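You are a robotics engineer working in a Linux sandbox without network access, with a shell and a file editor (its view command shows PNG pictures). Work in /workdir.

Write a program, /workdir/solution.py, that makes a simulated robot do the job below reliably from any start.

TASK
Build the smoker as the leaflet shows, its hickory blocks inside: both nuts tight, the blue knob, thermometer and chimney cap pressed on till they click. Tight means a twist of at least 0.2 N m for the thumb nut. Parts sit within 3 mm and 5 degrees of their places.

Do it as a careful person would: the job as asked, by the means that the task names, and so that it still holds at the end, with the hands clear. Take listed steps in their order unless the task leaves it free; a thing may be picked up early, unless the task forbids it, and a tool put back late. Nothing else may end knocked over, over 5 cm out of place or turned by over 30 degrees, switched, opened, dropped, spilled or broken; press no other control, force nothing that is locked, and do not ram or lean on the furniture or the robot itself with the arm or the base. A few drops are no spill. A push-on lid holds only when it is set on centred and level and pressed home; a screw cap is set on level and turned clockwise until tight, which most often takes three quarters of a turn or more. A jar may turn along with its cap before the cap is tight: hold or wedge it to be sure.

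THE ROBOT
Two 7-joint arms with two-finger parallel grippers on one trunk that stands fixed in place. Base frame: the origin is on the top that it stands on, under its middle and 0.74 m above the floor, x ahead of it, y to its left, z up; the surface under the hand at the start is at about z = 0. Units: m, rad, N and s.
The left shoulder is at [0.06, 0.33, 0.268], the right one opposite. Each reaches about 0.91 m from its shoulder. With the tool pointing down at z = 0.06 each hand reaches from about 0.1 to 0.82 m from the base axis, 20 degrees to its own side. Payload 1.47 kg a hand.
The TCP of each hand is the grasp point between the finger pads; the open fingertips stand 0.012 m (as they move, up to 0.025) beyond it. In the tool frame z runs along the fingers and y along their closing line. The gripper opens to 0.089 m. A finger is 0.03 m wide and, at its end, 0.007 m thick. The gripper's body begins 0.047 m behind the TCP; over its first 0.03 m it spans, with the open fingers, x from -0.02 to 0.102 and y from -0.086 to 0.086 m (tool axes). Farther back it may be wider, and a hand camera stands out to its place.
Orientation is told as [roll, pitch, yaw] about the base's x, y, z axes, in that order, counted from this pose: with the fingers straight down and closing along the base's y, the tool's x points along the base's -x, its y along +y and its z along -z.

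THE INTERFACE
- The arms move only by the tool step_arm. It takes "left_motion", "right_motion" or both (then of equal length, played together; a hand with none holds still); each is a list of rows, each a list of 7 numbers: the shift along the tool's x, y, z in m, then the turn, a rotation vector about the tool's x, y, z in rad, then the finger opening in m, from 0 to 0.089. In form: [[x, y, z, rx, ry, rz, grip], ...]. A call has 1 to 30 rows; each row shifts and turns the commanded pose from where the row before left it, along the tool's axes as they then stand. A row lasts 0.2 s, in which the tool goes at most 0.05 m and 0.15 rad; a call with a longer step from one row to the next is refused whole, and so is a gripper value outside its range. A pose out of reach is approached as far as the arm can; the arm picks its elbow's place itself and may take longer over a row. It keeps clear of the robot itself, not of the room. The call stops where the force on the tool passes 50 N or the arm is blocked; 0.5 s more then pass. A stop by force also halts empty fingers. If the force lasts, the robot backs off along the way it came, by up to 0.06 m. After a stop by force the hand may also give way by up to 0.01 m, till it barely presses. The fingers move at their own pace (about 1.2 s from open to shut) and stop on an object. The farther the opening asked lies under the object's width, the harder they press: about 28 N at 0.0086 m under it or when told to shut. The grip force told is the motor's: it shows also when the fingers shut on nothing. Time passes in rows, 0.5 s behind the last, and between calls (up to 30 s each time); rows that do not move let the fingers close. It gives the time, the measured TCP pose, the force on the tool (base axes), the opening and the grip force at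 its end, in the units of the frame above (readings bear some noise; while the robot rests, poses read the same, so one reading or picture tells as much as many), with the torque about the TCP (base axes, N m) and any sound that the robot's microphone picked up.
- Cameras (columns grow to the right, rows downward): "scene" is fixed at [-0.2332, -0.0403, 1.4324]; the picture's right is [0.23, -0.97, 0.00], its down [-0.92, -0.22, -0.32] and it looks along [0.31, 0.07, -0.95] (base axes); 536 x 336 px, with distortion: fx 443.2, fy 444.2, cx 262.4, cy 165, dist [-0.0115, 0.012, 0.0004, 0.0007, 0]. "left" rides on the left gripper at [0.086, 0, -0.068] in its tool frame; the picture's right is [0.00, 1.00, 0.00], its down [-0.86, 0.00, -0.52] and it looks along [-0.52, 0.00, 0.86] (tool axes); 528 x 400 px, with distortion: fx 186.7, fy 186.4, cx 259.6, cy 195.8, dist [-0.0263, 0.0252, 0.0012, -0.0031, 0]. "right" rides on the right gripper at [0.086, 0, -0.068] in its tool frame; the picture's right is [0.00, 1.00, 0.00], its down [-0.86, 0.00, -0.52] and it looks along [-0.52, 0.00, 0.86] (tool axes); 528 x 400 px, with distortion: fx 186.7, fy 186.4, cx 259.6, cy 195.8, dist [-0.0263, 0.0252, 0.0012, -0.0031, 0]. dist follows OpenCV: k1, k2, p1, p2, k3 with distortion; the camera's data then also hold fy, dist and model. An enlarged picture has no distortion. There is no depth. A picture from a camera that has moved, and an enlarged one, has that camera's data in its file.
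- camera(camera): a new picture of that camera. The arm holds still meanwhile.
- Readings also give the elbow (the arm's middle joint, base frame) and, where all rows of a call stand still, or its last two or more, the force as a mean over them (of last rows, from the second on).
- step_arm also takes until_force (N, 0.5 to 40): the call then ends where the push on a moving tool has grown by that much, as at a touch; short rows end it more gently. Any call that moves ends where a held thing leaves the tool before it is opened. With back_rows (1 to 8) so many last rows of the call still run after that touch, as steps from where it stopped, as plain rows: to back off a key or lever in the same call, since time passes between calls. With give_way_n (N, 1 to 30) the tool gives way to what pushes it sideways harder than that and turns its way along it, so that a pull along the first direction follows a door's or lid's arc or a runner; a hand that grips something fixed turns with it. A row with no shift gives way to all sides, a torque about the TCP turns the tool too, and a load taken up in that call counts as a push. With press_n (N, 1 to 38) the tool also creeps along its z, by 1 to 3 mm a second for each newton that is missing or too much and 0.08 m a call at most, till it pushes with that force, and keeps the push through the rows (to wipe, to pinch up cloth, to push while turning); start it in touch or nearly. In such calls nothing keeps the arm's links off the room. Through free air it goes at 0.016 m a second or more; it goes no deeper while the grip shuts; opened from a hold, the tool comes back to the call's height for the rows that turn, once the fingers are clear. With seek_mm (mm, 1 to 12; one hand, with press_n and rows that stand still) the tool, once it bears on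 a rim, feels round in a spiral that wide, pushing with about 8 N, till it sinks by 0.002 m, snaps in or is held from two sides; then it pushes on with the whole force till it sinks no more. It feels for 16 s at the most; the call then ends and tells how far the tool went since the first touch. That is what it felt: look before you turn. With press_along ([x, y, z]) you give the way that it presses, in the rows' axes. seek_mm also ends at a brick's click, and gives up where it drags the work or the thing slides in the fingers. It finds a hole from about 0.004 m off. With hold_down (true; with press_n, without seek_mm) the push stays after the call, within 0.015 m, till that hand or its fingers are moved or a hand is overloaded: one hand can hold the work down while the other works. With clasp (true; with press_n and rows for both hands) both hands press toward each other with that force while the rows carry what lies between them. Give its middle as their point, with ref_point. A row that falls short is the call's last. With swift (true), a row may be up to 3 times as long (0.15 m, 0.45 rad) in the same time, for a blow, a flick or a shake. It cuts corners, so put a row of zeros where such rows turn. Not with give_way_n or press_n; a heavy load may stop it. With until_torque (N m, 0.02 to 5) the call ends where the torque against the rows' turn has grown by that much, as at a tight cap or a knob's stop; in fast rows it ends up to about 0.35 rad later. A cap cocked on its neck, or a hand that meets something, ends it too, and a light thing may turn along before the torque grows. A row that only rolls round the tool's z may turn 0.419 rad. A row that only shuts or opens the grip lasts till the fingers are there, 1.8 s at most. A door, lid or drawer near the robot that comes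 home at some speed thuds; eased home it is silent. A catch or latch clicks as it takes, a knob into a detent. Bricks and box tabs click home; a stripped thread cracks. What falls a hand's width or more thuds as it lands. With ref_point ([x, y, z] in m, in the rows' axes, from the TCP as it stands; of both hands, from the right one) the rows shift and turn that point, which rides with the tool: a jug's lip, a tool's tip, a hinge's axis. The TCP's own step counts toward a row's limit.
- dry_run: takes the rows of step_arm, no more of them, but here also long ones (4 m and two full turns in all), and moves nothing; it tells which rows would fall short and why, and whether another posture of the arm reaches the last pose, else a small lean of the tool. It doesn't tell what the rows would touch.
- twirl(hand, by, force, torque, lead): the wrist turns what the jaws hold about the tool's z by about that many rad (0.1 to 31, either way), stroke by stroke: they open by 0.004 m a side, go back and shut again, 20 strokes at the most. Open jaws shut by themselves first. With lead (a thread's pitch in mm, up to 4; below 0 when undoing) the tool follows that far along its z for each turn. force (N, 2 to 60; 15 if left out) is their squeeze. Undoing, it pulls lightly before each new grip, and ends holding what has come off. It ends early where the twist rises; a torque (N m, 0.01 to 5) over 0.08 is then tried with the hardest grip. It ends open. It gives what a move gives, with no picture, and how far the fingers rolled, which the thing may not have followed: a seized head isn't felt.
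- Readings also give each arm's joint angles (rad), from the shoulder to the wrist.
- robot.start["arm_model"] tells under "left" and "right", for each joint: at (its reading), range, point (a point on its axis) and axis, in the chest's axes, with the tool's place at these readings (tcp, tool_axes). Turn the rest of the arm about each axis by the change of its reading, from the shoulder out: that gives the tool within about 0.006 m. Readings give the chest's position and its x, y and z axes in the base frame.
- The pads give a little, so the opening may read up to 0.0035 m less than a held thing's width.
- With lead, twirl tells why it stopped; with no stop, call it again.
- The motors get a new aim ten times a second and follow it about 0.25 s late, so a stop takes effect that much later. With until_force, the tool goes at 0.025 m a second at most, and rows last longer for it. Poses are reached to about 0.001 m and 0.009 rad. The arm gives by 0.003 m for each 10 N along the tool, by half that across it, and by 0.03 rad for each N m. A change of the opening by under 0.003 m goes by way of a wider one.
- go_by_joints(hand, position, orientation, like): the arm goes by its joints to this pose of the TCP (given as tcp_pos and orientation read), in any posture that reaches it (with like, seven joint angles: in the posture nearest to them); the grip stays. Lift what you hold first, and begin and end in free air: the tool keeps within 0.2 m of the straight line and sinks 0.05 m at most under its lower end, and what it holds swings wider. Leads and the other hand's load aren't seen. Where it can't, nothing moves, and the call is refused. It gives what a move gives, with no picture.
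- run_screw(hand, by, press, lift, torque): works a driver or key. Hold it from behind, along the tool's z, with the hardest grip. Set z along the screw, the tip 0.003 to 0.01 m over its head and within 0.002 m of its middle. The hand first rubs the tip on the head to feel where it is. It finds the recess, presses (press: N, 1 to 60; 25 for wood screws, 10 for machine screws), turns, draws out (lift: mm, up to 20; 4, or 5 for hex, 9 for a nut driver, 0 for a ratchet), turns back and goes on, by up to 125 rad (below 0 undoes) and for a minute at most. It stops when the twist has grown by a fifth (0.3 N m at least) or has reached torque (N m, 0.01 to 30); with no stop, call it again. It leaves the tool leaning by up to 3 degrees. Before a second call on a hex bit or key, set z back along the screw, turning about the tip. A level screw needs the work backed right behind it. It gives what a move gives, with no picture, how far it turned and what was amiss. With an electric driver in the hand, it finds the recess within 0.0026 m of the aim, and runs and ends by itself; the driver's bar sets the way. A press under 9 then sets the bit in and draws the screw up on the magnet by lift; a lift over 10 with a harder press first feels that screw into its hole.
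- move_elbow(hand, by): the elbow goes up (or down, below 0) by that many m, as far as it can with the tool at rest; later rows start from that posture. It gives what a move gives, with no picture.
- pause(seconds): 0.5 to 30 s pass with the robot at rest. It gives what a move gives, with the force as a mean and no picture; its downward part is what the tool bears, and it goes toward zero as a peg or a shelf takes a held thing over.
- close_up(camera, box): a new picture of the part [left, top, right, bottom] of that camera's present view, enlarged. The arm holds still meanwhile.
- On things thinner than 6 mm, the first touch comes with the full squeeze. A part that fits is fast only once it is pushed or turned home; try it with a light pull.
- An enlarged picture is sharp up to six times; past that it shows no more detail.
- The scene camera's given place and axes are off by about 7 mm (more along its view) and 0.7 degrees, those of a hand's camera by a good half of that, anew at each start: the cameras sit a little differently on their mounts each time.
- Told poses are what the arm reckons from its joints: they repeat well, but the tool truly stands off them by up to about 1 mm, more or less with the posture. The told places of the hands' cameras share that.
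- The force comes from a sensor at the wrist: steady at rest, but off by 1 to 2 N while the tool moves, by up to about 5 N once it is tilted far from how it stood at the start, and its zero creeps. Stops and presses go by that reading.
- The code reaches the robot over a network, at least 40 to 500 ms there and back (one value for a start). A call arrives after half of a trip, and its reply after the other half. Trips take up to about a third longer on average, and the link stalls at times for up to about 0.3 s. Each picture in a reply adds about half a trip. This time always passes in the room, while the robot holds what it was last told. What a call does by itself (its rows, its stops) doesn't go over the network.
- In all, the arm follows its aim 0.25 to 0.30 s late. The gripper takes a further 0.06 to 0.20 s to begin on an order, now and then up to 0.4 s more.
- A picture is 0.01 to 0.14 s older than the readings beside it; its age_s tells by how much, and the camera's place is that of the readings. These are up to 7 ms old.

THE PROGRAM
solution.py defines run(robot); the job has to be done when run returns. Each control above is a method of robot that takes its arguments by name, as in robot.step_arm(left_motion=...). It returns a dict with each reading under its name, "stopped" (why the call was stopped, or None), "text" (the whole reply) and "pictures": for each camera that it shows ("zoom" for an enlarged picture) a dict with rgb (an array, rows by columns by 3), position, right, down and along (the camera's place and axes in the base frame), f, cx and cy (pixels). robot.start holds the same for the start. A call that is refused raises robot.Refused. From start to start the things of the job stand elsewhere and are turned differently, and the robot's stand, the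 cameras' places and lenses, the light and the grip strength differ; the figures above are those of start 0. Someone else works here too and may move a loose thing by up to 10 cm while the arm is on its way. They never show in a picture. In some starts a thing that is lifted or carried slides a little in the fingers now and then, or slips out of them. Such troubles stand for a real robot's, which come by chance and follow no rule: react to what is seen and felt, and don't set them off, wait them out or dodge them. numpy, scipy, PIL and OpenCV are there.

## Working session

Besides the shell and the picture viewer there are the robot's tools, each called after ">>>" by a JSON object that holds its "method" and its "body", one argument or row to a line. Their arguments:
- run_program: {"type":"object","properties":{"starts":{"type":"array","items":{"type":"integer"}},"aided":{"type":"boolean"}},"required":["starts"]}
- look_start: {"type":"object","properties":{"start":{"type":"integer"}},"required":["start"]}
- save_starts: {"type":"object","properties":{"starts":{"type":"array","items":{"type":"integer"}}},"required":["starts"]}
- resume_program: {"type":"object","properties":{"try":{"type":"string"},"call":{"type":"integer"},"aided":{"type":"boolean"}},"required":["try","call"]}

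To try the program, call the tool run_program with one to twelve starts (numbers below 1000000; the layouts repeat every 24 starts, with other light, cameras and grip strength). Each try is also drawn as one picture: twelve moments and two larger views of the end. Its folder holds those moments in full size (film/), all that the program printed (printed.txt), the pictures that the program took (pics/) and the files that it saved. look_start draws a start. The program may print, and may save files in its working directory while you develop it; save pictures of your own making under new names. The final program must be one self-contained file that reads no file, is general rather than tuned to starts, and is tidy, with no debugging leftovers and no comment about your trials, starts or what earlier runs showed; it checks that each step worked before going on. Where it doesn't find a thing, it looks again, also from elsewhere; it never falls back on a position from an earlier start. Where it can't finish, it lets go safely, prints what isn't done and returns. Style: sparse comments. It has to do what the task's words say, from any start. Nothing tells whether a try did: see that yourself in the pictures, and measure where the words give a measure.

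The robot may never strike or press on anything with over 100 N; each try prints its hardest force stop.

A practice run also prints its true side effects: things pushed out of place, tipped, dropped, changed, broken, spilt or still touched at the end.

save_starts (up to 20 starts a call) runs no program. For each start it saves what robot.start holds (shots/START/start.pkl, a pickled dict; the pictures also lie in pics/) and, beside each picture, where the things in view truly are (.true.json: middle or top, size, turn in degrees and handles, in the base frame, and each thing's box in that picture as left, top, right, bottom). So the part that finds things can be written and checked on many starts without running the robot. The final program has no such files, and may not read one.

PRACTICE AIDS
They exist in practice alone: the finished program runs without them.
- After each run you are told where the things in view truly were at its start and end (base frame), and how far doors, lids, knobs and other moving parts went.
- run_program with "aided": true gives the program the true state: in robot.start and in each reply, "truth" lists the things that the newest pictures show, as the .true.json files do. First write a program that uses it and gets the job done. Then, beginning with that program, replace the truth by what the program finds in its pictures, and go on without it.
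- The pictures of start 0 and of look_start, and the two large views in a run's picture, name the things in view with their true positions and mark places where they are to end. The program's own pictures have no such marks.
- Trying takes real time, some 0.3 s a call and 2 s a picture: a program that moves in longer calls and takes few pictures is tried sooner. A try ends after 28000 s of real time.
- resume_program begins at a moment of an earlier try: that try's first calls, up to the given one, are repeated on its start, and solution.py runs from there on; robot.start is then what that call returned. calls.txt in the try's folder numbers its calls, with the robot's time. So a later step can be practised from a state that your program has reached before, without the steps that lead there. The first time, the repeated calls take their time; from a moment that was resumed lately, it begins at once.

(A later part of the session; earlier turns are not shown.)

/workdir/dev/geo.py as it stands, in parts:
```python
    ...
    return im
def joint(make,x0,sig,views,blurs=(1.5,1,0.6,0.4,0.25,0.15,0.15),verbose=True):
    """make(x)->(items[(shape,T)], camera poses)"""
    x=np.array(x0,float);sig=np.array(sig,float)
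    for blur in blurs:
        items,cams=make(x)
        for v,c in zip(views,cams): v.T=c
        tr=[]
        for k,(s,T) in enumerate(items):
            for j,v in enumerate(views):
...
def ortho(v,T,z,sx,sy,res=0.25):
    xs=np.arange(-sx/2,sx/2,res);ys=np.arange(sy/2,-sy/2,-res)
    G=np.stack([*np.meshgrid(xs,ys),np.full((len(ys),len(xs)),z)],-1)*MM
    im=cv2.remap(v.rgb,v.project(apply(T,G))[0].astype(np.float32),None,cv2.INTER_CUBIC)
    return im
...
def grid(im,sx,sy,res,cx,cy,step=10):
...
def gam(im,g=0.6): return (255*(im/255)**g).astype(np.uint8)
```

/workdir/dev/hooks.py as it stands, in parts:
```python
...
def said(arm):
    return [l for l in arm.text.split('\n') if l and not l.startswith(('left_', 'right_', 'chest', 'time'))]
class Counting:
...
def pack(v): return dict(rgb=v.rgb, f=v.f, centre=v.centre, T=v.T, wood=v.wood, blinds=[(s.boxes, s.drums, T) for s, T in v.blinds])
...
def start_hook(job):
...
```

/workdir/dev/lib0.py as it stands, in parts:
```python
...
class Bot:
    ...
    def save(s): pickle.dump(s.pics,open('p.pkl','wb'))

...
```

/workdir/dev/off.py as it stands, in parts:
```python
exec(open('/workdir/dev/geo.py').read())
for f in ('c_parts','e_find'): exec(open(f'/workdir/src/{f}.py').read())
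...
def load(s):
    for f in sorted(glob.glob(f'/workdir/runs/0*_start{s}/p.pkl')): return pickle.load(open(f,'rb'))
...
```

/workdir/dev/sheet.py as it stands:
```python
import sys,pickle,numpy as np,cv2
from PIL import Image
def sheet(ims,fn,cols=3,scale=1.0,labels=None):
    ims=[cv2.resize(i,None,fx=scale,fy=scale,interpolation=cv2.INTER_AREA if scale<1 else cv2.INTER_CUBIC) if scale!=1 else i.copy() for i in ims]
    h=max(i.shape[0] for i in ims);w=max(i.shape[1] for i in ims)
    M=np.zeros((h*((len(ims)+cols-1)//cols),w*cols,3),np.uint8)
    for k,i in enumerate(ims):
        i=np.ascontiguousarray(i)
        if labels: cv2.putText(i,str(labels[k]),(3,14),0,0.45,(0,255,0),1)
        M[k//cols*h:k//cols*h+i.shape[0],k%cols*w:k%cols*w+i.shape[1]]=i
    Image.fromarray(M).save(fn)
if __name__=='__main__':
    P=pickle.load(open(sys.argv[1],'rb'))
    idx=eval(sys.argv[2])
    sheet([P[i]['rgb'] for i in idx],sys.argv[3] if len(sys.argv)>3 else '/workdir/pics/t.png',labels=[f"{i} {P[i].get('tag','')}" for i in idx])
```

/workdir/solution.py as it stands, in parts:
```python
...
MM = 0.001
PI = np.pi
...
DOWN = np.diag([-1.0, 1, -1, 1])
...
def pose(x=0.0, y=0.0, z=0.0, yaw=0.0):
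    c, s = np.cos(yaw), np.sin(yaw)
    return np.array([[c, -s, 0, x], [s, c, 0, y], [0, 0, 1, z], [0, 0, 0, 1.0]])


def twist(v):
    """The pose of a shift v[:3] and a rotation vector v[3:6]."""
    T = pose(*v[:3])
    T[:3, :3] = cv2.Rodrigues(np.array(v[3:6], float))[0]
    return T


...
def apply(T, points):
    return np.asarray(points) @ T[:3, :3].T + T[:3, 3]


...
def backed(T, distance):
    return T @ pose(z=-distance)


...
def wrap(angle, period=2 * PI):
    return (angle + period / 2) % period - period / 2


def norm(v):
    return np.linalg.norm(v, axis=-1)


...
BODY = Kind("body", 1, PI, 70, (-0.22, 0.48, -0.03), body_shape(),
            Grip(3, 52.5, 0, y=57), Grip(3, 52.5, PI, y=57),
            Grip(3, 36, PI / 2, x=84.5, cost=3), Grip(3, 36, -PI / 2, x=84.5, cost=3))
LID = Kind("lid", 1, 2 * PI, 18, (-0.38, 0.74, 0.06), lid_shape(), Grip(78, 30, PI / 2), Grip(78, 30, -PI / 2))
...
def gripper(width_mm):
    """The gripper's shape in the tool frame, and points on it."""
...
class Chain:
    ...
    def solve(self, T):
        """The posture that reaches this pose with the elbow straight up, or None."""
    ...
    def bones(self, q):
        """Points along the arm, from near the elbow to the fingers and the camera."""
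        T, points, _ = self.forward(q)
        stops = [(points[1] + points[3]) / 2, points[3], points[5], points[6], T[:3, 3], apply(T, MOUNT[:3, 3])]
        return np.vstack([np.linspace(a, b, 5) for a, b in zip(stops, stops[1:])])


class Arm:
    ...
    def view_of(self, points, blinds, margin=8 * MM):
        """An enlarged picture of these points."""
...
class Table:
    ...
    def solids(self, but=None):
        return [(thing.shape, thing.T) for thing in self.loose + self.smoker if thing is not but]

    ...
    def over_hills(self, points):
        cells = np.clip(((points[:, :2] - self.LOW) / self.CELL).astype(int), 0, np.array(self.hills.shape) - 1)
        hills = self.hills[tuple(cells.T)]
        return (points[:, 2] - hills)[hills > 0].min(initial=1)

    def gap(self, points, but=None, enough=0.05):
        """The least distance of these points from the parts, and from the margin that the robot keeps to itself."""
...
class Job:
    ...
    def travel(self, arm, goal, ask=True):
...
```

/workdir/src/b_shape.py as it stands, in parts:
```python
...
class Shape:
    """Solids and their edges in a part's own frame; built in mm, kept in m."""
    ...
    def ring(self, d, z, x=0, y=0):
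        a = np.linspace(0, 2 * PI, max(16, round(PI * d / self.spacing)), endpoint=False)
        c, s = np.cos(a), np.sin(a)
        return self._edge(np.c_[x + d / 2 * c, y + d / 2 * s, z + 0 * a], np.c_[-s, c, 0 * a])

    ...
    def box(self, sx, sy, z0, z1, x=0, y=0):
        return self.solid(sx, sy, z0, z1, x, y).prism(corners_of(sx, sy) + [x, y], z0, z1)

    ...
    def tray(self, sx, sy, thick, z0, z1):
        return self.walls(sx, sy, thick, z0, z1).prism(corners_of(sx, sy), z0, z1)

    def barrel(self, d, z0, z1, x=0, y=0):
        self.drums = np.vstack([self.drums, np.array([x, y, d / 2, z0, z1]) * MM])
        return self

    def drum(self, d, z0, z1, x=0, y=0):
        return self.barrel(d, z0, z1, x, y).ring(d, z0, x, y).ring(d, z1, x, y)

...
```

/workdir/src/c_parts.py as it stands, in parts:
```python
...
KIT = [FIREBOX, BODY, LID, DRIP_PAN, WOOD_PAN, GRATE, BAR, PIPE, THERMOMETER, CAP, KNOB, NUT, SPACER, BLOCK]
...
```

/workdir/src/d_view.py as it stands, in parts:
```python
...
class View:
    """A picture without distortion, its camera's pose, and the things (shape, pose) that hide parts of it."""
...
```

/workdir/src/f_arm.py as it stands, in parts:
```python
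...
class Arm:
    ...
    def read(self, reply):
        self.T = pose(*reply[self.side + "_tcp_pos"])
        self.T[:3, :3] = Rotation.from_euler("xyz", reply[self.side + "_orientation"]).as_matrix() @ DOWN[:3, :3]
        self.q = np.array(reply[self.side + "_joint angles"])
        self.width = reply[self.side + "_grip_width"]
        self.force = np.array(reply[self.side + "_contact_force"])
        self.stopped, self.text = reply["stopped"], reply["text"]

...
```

```bash
cd /workdir && sed -i "s/('left_', 'right_', 'chest', 'time')/('left', 'right', 'chest', 'time')/g" dev/hooks.py && sed -n '/STEP 0/,/STEP 1/p' runs/014_start0/printed.txt | cut -c1-150; cat > dev/sh.py <<'E'
import sys,glob,numpy as np,cv2
from PIL import Image
# sh.py scale cols patterns...
sc=float(sys.argv[1]); cols=int(sys.argv[2]); ims=[]
for pat in sys.argv[3:]:
    for f in sorted(glob.glob(pat)):
        im=cv2.resize(np.array(Image.open(f).convert('RGB')),(int(528*sc),int(400*sc)),interpolation=cv2.INTER_AREA)
        cv2.putText(im,f.split('start')[-1][:-4],(3,12),0,.4,(255,255,0)); ims.append(im)
ims+=[ims[0]*0]*(-len(ims)%cols)
Image.fromarray(np.vstack([np.hstack(ims[i:i+cols]) for i in range(0,len(ims),cols)])).save('/tmp/o.png')
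E
python3 dev/sh.py 0.8 3 'runs/014_start0/fit*.jpg'
```

```text
[45 75 114] STEP 0
[45 75 117] PLAN knob [0.101, -0.227] right lean -30 w 0.026 direct 0.714 2.032
[45 75 117] make way left 0.099 0.27 [0.46 0.33 0.32]
[49 101 144]   fit001_measure_knob [ 1.  -0.2 -0.   0.  -0.  -8.8] sup 0.619 col 0.003
[52 107 152] gripped 25.6 [-0.7 -0.1  1.7] [-0.7 -0.8 -0.2 -0.5  0.6  2.7]
[57 114 165]   fit002_load_knob [ 3.2 -0.4 -2.1  8.9 23.3  0. ] sup 0.842 col 3.775
[58 114 167]   fit003_measure_firebox [-0.3 -0.4  0.3 -2.5  1.2  2.1] sup 0.706 col 0.151
[60 118 173] touch [-0.4  0.4  9.3  3.2  1.2  2.9] [0.3 0.5 1.5] ["right joints allow a turn about the tool's z of: [3.84, -2.269]", "stopped in row 2
[61 120 177] press 10 [-0.4  1.4  8.9  6.7 -3.8  2. ] [-0.4 -0.4 10. ] ["right joints allow a turn about the tool's z of: [3.84, -2.269]"]
[62 122 180] press 18 [-3.2  2.8  7.   8.4 -3.8  3. ] [-3.4 -1.2 17.5] ["right joints allow a turn about the tool's z of: [3.84, -2.269]"]
[63 124 184] press 26 [-5.3  4.1  0.4 10.9 -3.8  2.6] [-9.1 -3.7 27.6] ["right joints allow a turn about the tool's z of: [3.84, -2.269]"]
[64 126 187] press 34 [ -4.7   3.9  -1.1   8.4 -10.8   1.1] [-8.1 -5.1 32.7] ["right joints allow a turn about the tool's z of: [3.84, -2.269]"]
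[67 130 194]   fit004_measure_knob [ 4.   5.5 -0.8  9.3 -9.1 -2.9] sup 0.482 col 0.905
[67 130 194] placed [ -0.7   9.5  -1.8  17.7 -19.9  -1.9]
[67 130 194] STEP 1
```

View /tmp/o.png

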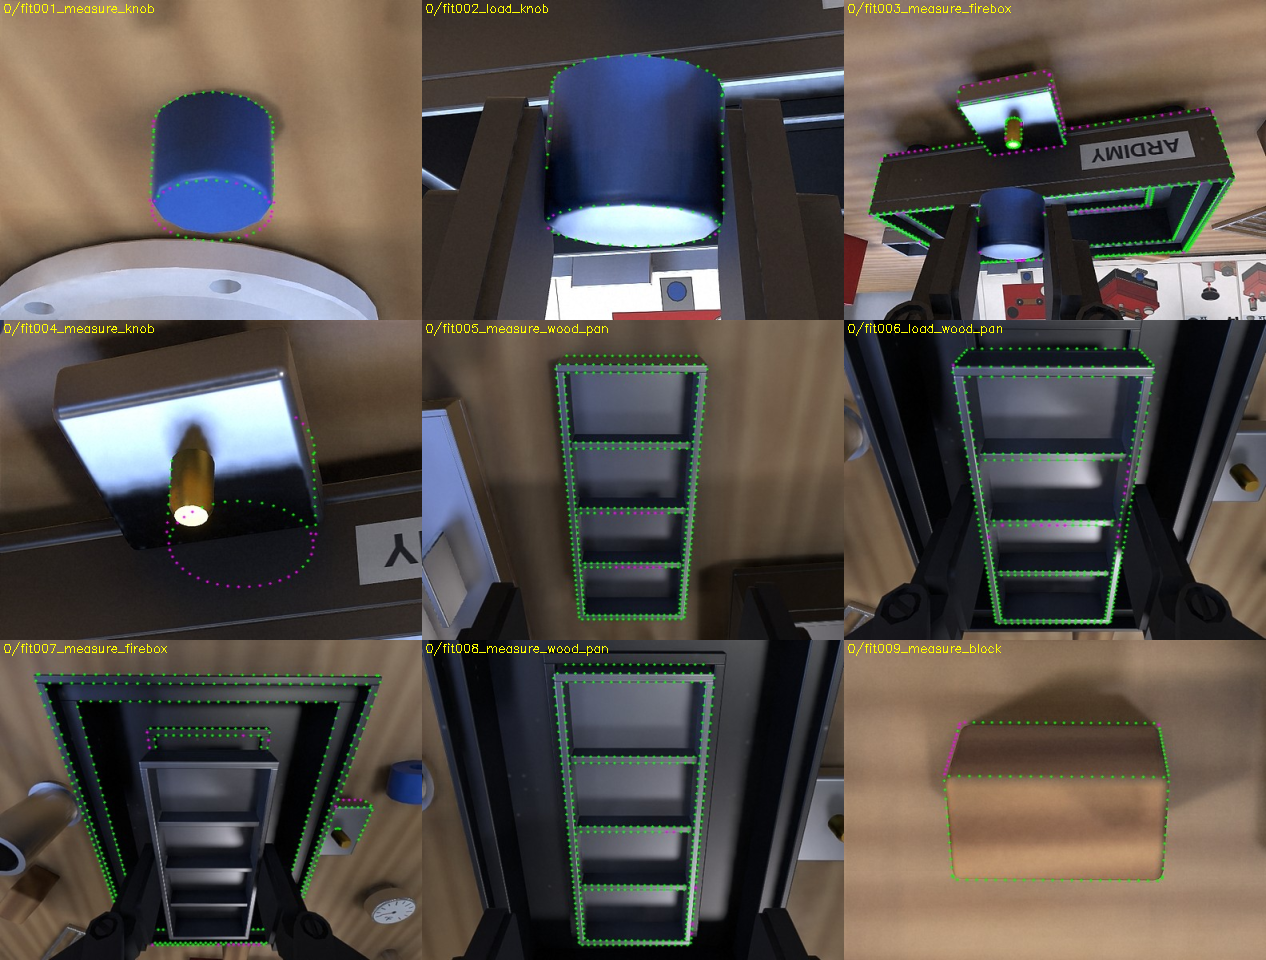

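```bash
cd /workdir && cat > dev/probe.py <<'E'


def plain_run(robot):
    job=start_hook(Job(robot)); t=job.table; out={}
    th={x.kind.name:x for x in t.loose[::-1]+t.smoker}
    def cube(c,r): return np.array(c)*MM+np.array([[i,j,k] for i in(-1,1) for j in(-1,1) for k in(-1,1)])*r*MM
    items=[(n,th[n],th[n].shape.points) for n in('knob','thermometer','cap','nut','spacer','pipe','bar','block')]
    items+=[('peg',th['firebox'],cube([0,-88,26],15)),('stub',th['lid'],cube([64,36,26],22)),('lidpeg',th['lid'],cube([-60,-36,22],25)),('lid',th['lid'],LID.shape.points),('body',th['body'],BODY.shape.points)]
    for name,thing,pts in items:
        P=apply(thing.T,pts); c=(P.max(0)+P.min(0))/2; out[name]=dict(T=thing.T,views=[]); used=[]
        big=name in('lid','body')
        for lean in(-0.7,-0.7,-0.2,-0.2,0.45):
            opts=[]
            for arm in job.arms:
                for yaw in np.arange(16)*PI/8:
                    T=backed(pose(*c,yaw)@twist([0,0,0,0,lean,0])@DOWN,0.13 if big else 0.075); q=arm.chain.solve(T)
                    if q is None or arm.chain.solve(backed(T,0.1)) is None: continue
                    g=apply(T,gripper(89)[1])
                    if t.gap(g)<0.012 or t.over_hills(g)<0.01 or norm(arm.chain.bones(q)[:,:2]-arm.chain.shoulder[:2]*[1,-1]).min()<0.22 or arm.chain.bones(q)[:,0].max()>0.64: continue
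                    opts.append((abs(norm(c[:2]-arm.chain.shoulder[:2])-0.4)*5-min([abs(wrap(yaw-u)) for u in used]+[2]),arm,yaw,T))
            if not opts: continue
            _,arm,yaw,T=min(opts,key=lambda o:o[0])
            try: job.travel(arm,T)
            except (Trouble,job.robot.Refused) as e: print(name,lean,e); continue
            used.append(yaw); out[name]['views'].append(pack(arm.view_of(P,t.fixtures+t.solids(thing),4*MM)))
        pickle.dump(out,open('parts.pkl','wb'))
E
echo "{'state':'/workdir/runs/014_start0/state00.pkl'}" > dev/opt.txt; cat src/*.py dev/hooks.py dev/probe.py > solution.py; sed -n 44,47p runs/014_start0/calls.txt | cut -c1-120
```

```text
44 74.7 s go_by_joints
45 75.0 s close_up
46 96.2 s go_by_joints
47 98.8 s go_by_joints
```

>>> {"method": "resume_program", "body": {
  "try": "014_start0",
  "call": 45
}}

```text
start 0: the program ran to its end; ended at 403 s after 169 calls; force stops 0; side effects: none; picture: runs/015_start0/film.png
truly, at the start (base frame, m): smoker firebox middle [0.288, 0.025, 0.024], turned -90.0 degrees; wood pan middle [0.419, -0.105, 0.009], turned -94.0 degrees; hickory block middle [0.281, 0.172, 0.014], turned 176.0 degrees; hickory block middle [0.24, -0.163, 0.014], turned -173.0 degrees; hickory block middle [0.086, -0.135, 0.014], turned 155.0 degrees; hickory block middle [0.468, 0.096, 0.014], turned -44.0 degrees; smoker body middle [0.355, -0.289, 0.035], turned 12.0 degrees; drip pan middle [0.513, -0.075, 0.015], turned -90.0 degrees; half grate middle [0.437, 0.366, 0.012], turned -178.0 degrees; half grate middle [0.463, 0.228, 0.012], turned -38.0 degrees; smoker lid middle [0.282, 0.332, 0.033], turned -97.0 degrees; handle spacer middle [0.083, 0.226, 0.01],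 turned 60.0 degrees; wooden handle bar middle [0.623, -0.21, 0.006], turned 131.0 degrees; chimney pipe middle [0.419, 0.013, 0.028], turned -25.0 degrees; thumb nut middle [0.544, 0.339, 0.008], turned -179.0 degrees; thumb nut middle [0.556, 0.398, 0.008], turned -68.0 degrees
truly, at the end (base frame, m): smoker firebox middle [0.288, 0.025, 0.024], turned -90.0 degrees; wood pan middle [0.417, -0.104, 0.009], turned -96.0 degrees; hickory block middle [0.281, 0.172, 0.014], turned 176.0 degrees; hickory block middle [0.24, -0.163, 0.014], turned -173.0 degrees; hickory block middle [0.086, -0.135, 0.014], turned 155.0 degrees; hickory block middle [0.468, 0.096, 0.014], turned -44.0 degrees; smoker body middle [0.355, -0.289, 0.035], turned 12.0 degrees; drip pan middle [0.481, -0.069, 0.015], turned -100.0 degrees; half grate middle [0.437, 0.366, 0.012], turned -178.0 degrees; half grate middle [0.463, 0.228, 0.012], turned -38.0 degrees; smoker lid middle [0.282, 0.332, 0.033], turned -97.0 degrees; handle spacer middle [0.083, 0.226, 0.01], turned 60.0 degrees; wooden handle bar middle [0.623, -0.21, 0.006], turned 131.0 degrees; chimney pipe middle [0.419, 0.013, 0.028], turned -25.0 degrees; thumb nut middle [0.544, 0.339, 0.008], turned -179.0 degrees; thumb nut middle [0.556, 0.398, 0.008], turned -68.0 degrees
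[46 0 87] make way left 0.198 0.27 [0.46 0.33 0.32]
[54 89 106] route room 0.009
thermometer -0.7 there is no clear way
thermometer -0.7 there is no clear way
thermometer -0.2 there is no clear way
thermometer -0.2 there is no clear way
thermometer 0.45 there is no clear way
[58 97 119] make way right 0.153 0.267 [ 0.44 -0.45  0.32]
[58 97 119] route room 0.03
[63 110 135] route room 0.016
[67 118 145] route room 0.024
[71 129 158] make way left 0.028 0.27 [0.46 0.33 0.32]
[86 160 198] make way right 0.03 0.165 [ 0.34 -0.72  0.32]
spacer -0.7 it found no way there; nothing moved
[90 168 209] route room 0.01
[94 176 218] route room 0.014
[117 223 277] make way left 0.188 0.27 [0.46 0.33 0.32]
[125 239 298] make way right 0.079 0.267 [ 0.44 -0.45  0.32]
[133 253 316] make way left 0.062 0.27 [0.46 0.33 0.32]
[137 262 327] make way right 0.029 0.27 [ 0.46 -0.33  0.32]
[142 275 344] route room 0.025
[142 275 344] make way left 0.02 0.27 [0.46 0.33 0.32]
[145 282 353] route room 0.008
[158 308 384] make way right 0.119 0.27 [ 0.46 -0.33  0.32]
```

```bash
cd /workdir && cat > dev/env.py <<'E'
import glob,sys,pickle,time
from PIL import Image
for _f in sorted(glob.glob('/workdir/src/*.py'))+['/workdir/dev/hooks.py']: exec(compile(open(_f).read(),_f,'exec'))
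_g=open('/workdir/dev/geo.py').read()
exec(_g[_g.index('def joint'):])
def unpack(d):
    bl=[]
    for b,dr,T in d['blinds']:
        s=Shape(); s.boxes,s.drums=b,dr; bl.append((s,T))
    return View(dict(rgb=d['rgb'],f=d['f'][0],fy=d['f'][1],cx=d['centre'][0]+.5,cy=d['centre'][1]+.5),d['T'],bl,d['wood'])
KINDS={k.name:k for k in KIT}
def tile(rows,f='/tmp/o.png'):
    rows=[np.hstack(r) for r in rows if len(r)]; w=max(r.shape[1] for r in rows)
    Image.fromarray(np.vstack([np.pad(r,((0,0),(0,w-r.shape[1]),(0,0))) for r in rows])).save(f)
E
cat > /tmp/m.py <<'E'
exec(open('/workdir/dev/env.py').read())
D=pickle.load(open('runs/015_start0/parts.pkl','rb'))
tile([[gam(cv2.resize(v['rgb'],None,fx=.48,fy=.48,interpolation=cv2.INTER_AREA),.7) for v in D[n]['views']] for n in ('knob','cap','nut','spacer','pipe','bar','stub')])
E
python3 /tmp/m.py
```

```text
(no output)
```

View /tmp/o.png

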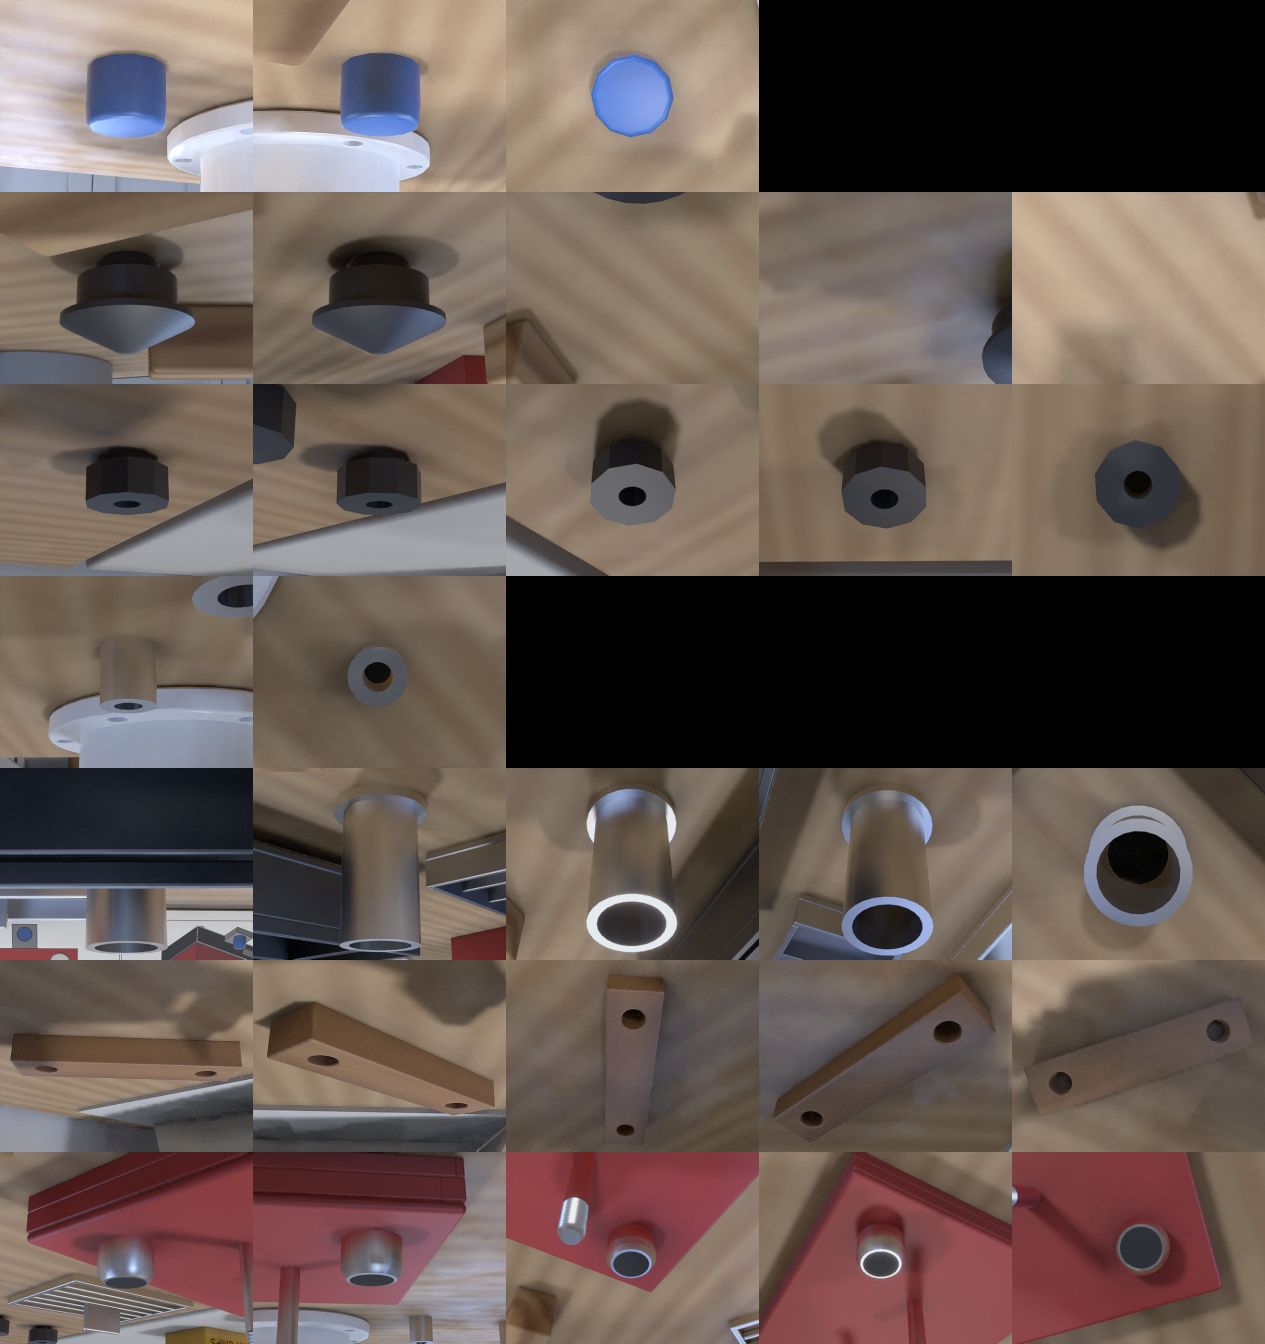

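View /workdir/runs/015_start0/film.png

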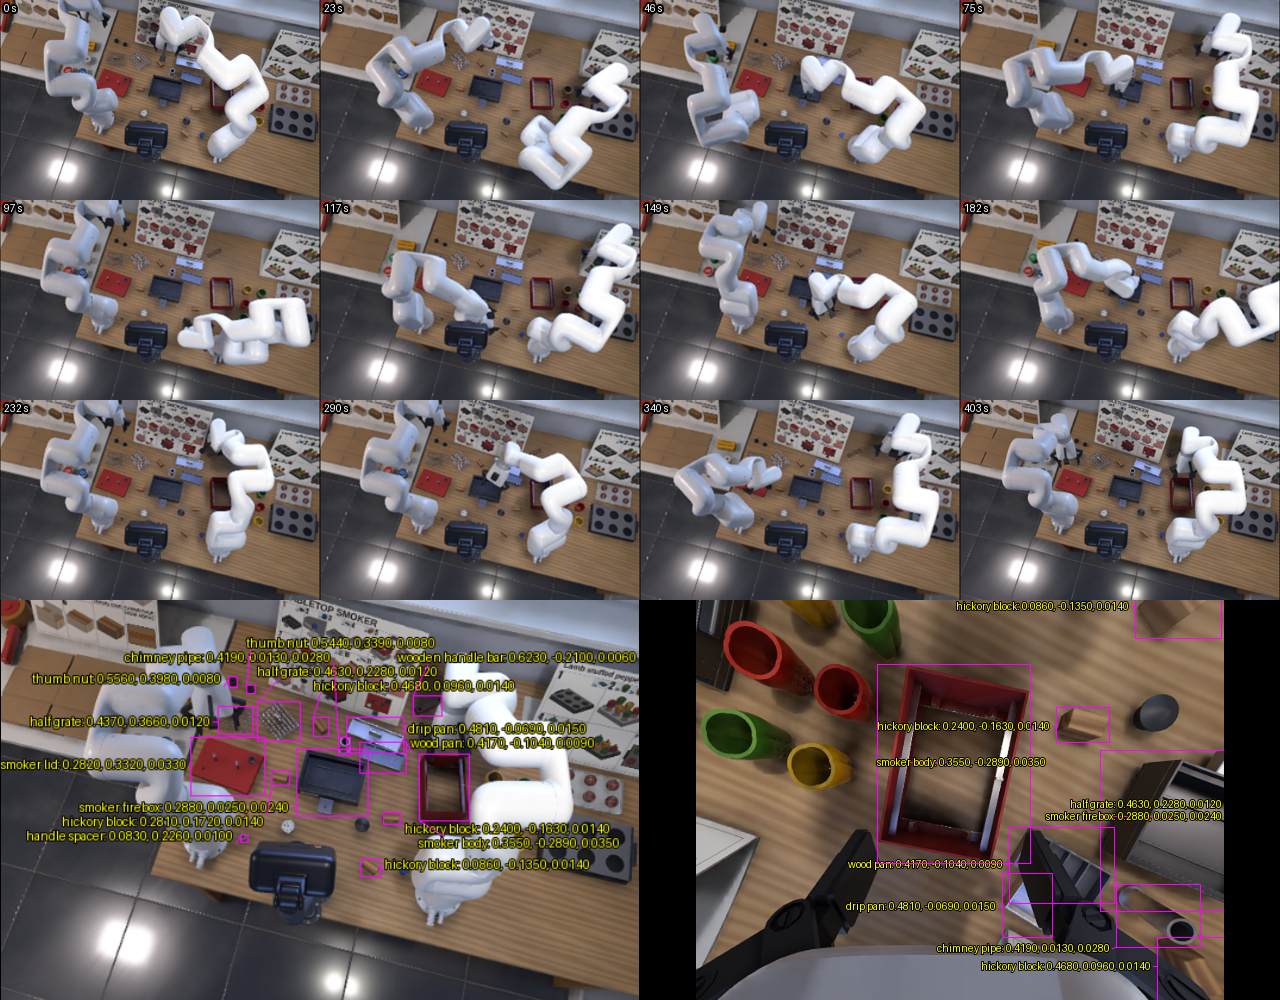

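```bash
cd /workdir && cat > /tmp/m.py <<'E'
exec(open('/workdir/dev/env.py').read())
D=pickle.load(open('runs/015_start0/parts.pkl','rb'))
rows=[]
def side(v,T,c,size,res):
    c=apply(T,np.array(c)*MM); a=np.arctan2(*(v.T[:2,3]-c[:2])[::-1]); F=pose(*c,a+PI/2)@twist([0,0,0,PI/2,0,0])
    return grid(gam(ortho(v,F,0,size,size,res),.6),size,size,res,0,round(c[2]/MM),5)
def fit(n,mk,x0,idx=None,sig=1.0):
    vs=[unpack(v) for v in D[n]['views']]; vs=[vs[i] for i in idx] if idx else vs; T=D[n]['T']; cams=[v.T for v in vs]
    def make(x): return [(mk(*x[3:len(x0)+3]),T@pose(x[0]*MM,x[1]*MM,0,x[2]/100))],[c@pose(*x[len(x0)+3+2*i:][:2]*MM) for i,c in enumerate(cams)]
    x,sd=joint(make,np.r_[0,0,0,x0,np.zeros(2*len(vs))],np.r_[2,2,1,np.full(len(x0),sig),np.full(2*len(vs),0.03)],vs)
    print(n,x[:3],x[3:len(x0)+3],x[len(x0)+3:]); return vs,make(x)[0][0][1]
r=[]
vs,T=fit('knob',lambda d,d0,d1,h:Shape(1.5).barrel(d,0.5,16).ring(d0+.01,0).ring(d1,h),[25.5,25.7,24.5,19.4]); r+=[side(vs[0],T,[0,0,15],50,.16)]
vs,T=fit('cap',lambda d,z0,z1,d2,z2,d3:Shape(1.5).drum(d,z0,z1).drum(d2,z2,z0).barrel(d3,0,z2).ring(d3,0),[42,19,21,32,7,20],[0,1]); r+=[side(vs[1],T,[0,0,15],50,.16)]
vs,T=fit('nut',lambda d,z0,z1,d2:Shape(1.5).drum(d,z0,z1).ring(d2,z1),[26.3,4,15,8.6]); r+=[side(vs[0],T,[0,0,15],50,.16)]
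vs,T=fit('spacer',lambda d,z1,d2:Shape(1.5).drum(d,0,z1).ring(d2,z1),[18,20,9]); r+=[side(vs[0],T,[0,0,15],50,.16)]
rows.append(r); r=[]
vs,T=fit('pipe',lambda d,z1,d2,d3,z3:Shape(1.5).drum(d,z3,z1).ring(d2,z1).drum(d3,0,z3),[29,55,22.3,36,4],[1,2,3,4])
vs,T=fit('bar',lambda a,b,h,d,x:Shape(1.5).box(a,b,0,h).ring(d,h+.1,x).ring(d,h+.1,-x),[96,22,12,9.5,35])
vs,T=fit('block',lambda a,b,h,z:Shape(1.5).box(a,b,z,h),[24,44,27,0])
vs,T=fit('peg',lambda y,d,d1,h,z:Shape(1).barrel(d,z,h-3,0,y).ring(d1,h,0,y),[-88,7,5.5,32,20]); r+=[side(v,T,[0,-88,25],50,.16) for v in vs[:1]]
def lid(a,b,h,z0,x,hs,ds,sx,sy,sd,sz,px,py,pd,pz):
    s=Shape(1.5).box(a,b,z0,h)
    for k in(-x,x): s.barrel(8,18,62,k).ring(ds,hs,k)
    return s.barrel(21,18,28,sx,sy).ring(sd,sz,sx,sy).barrel(6.5,18,24,px,py).ring(pd,pz,px,py)
vs,T=fit('lid',lid,[180,125,18,0,35,65,6,64,36,14.8,33,-60,-36,5,27])
r+=[side(unpack(D['stub']['views'][1]),T,[64,36,25],50,.16),side(unpack(D['lidpeg']['views'][0]),T,[-60,-36,25],50,.16)]
rows.append(r)
vs,T=fit('body',lambda a,b,t,h:Shape(3).tray(a,b,t,0,h),[172,117,3,70])
rows.append([grid(gam(ortho(vs[-1],T,z,180,124,.3)),180,124,.3,0,0,10) for z in(50,20)])
tile(rows)
E
python3 /tmp/m.py
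```

```text
support 0.596 rms mm 0.108
knob [0.06 0.41 0.  ] [25.54 24.15 24.39 19.91] [ 0.07 -0.08 -0.    0.03 -0.01  0.07]
support 0.623 rms mm 0.085
cap [-0.21  0.42  0.  ] [41.9  19.77 21.78 31.85  7.74 15.54] [ 0.16  0.13  0.16 -0.18]
support 0.596 rms mm 0.104
nut [ 0.32 -0.28  0.  ] [26.14  4.88 16.01  8.48] [ 0.    0.09  0.09  0.07  0.09 -0.17  0.12 -0.04  0.12 -0.09]
support 0.493 rms mm 0.074
spacer [-0.35 -0.18 -0.  ] [17.99 20.1   8.65] [ 0.02  0.    0.01 -0.01]
support 0.713 rms mm 0.080
pipe [ 0.1   0.02 -0.  ] [28.91 55.91 22.19 35.93  4.81] [ 0.32  0.07  0.1   0.06  0.26 -0.09  0.27 -0.17]
support 0.622 rms mm 0.093
bar [-0.   -0.16 -0.05] [96.02 21.36 12.08  9.69 35.13] [-0.02 -0.3   0.05 -0.14  0.01  0.07  0.04 -0.11 -0.07 -0.18]
support 0.460 rms mm 0.109
block [ 0.31 -0.03 -0.26] [23.14 42.81 28.63  2.11] [-0.06  0.04  0.06 -0.13 -0.07  0.    0.08  0.13  0.05 -0.1 ]
support 0.644 rms mm 0.085
peg [-0.01 -0.25 -0.  ] [-88.06   7.92   5.93  32.58  20.  ] [ 0.   -0.06  0.01 -0.   -0.05  0.04 -0.02  0.04  0.03  0.04]
support 0.769 rms mm 0.145
lid [-0.15  0.34 -0.02] [180.02 124.64  18.29   0.33  35.07  65.39   6.18  64.11  36.18  14.86  33.59 -59.87 -36.07   6.07  27.07] [ 0.16  0.03  0.07 -0.13 -0.09  0.11  0.04 -0.03  0.03 -0.06]
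support 0.774 rms mm 0.154
body [ 0.07  0.08 -0.1 ] [171.95 116.94   2.68  70.19] [ 0.04 -0.08 -0.06 -0.19 -0.02  0.14 -0.02  0.05  0.08 -0.01]
```

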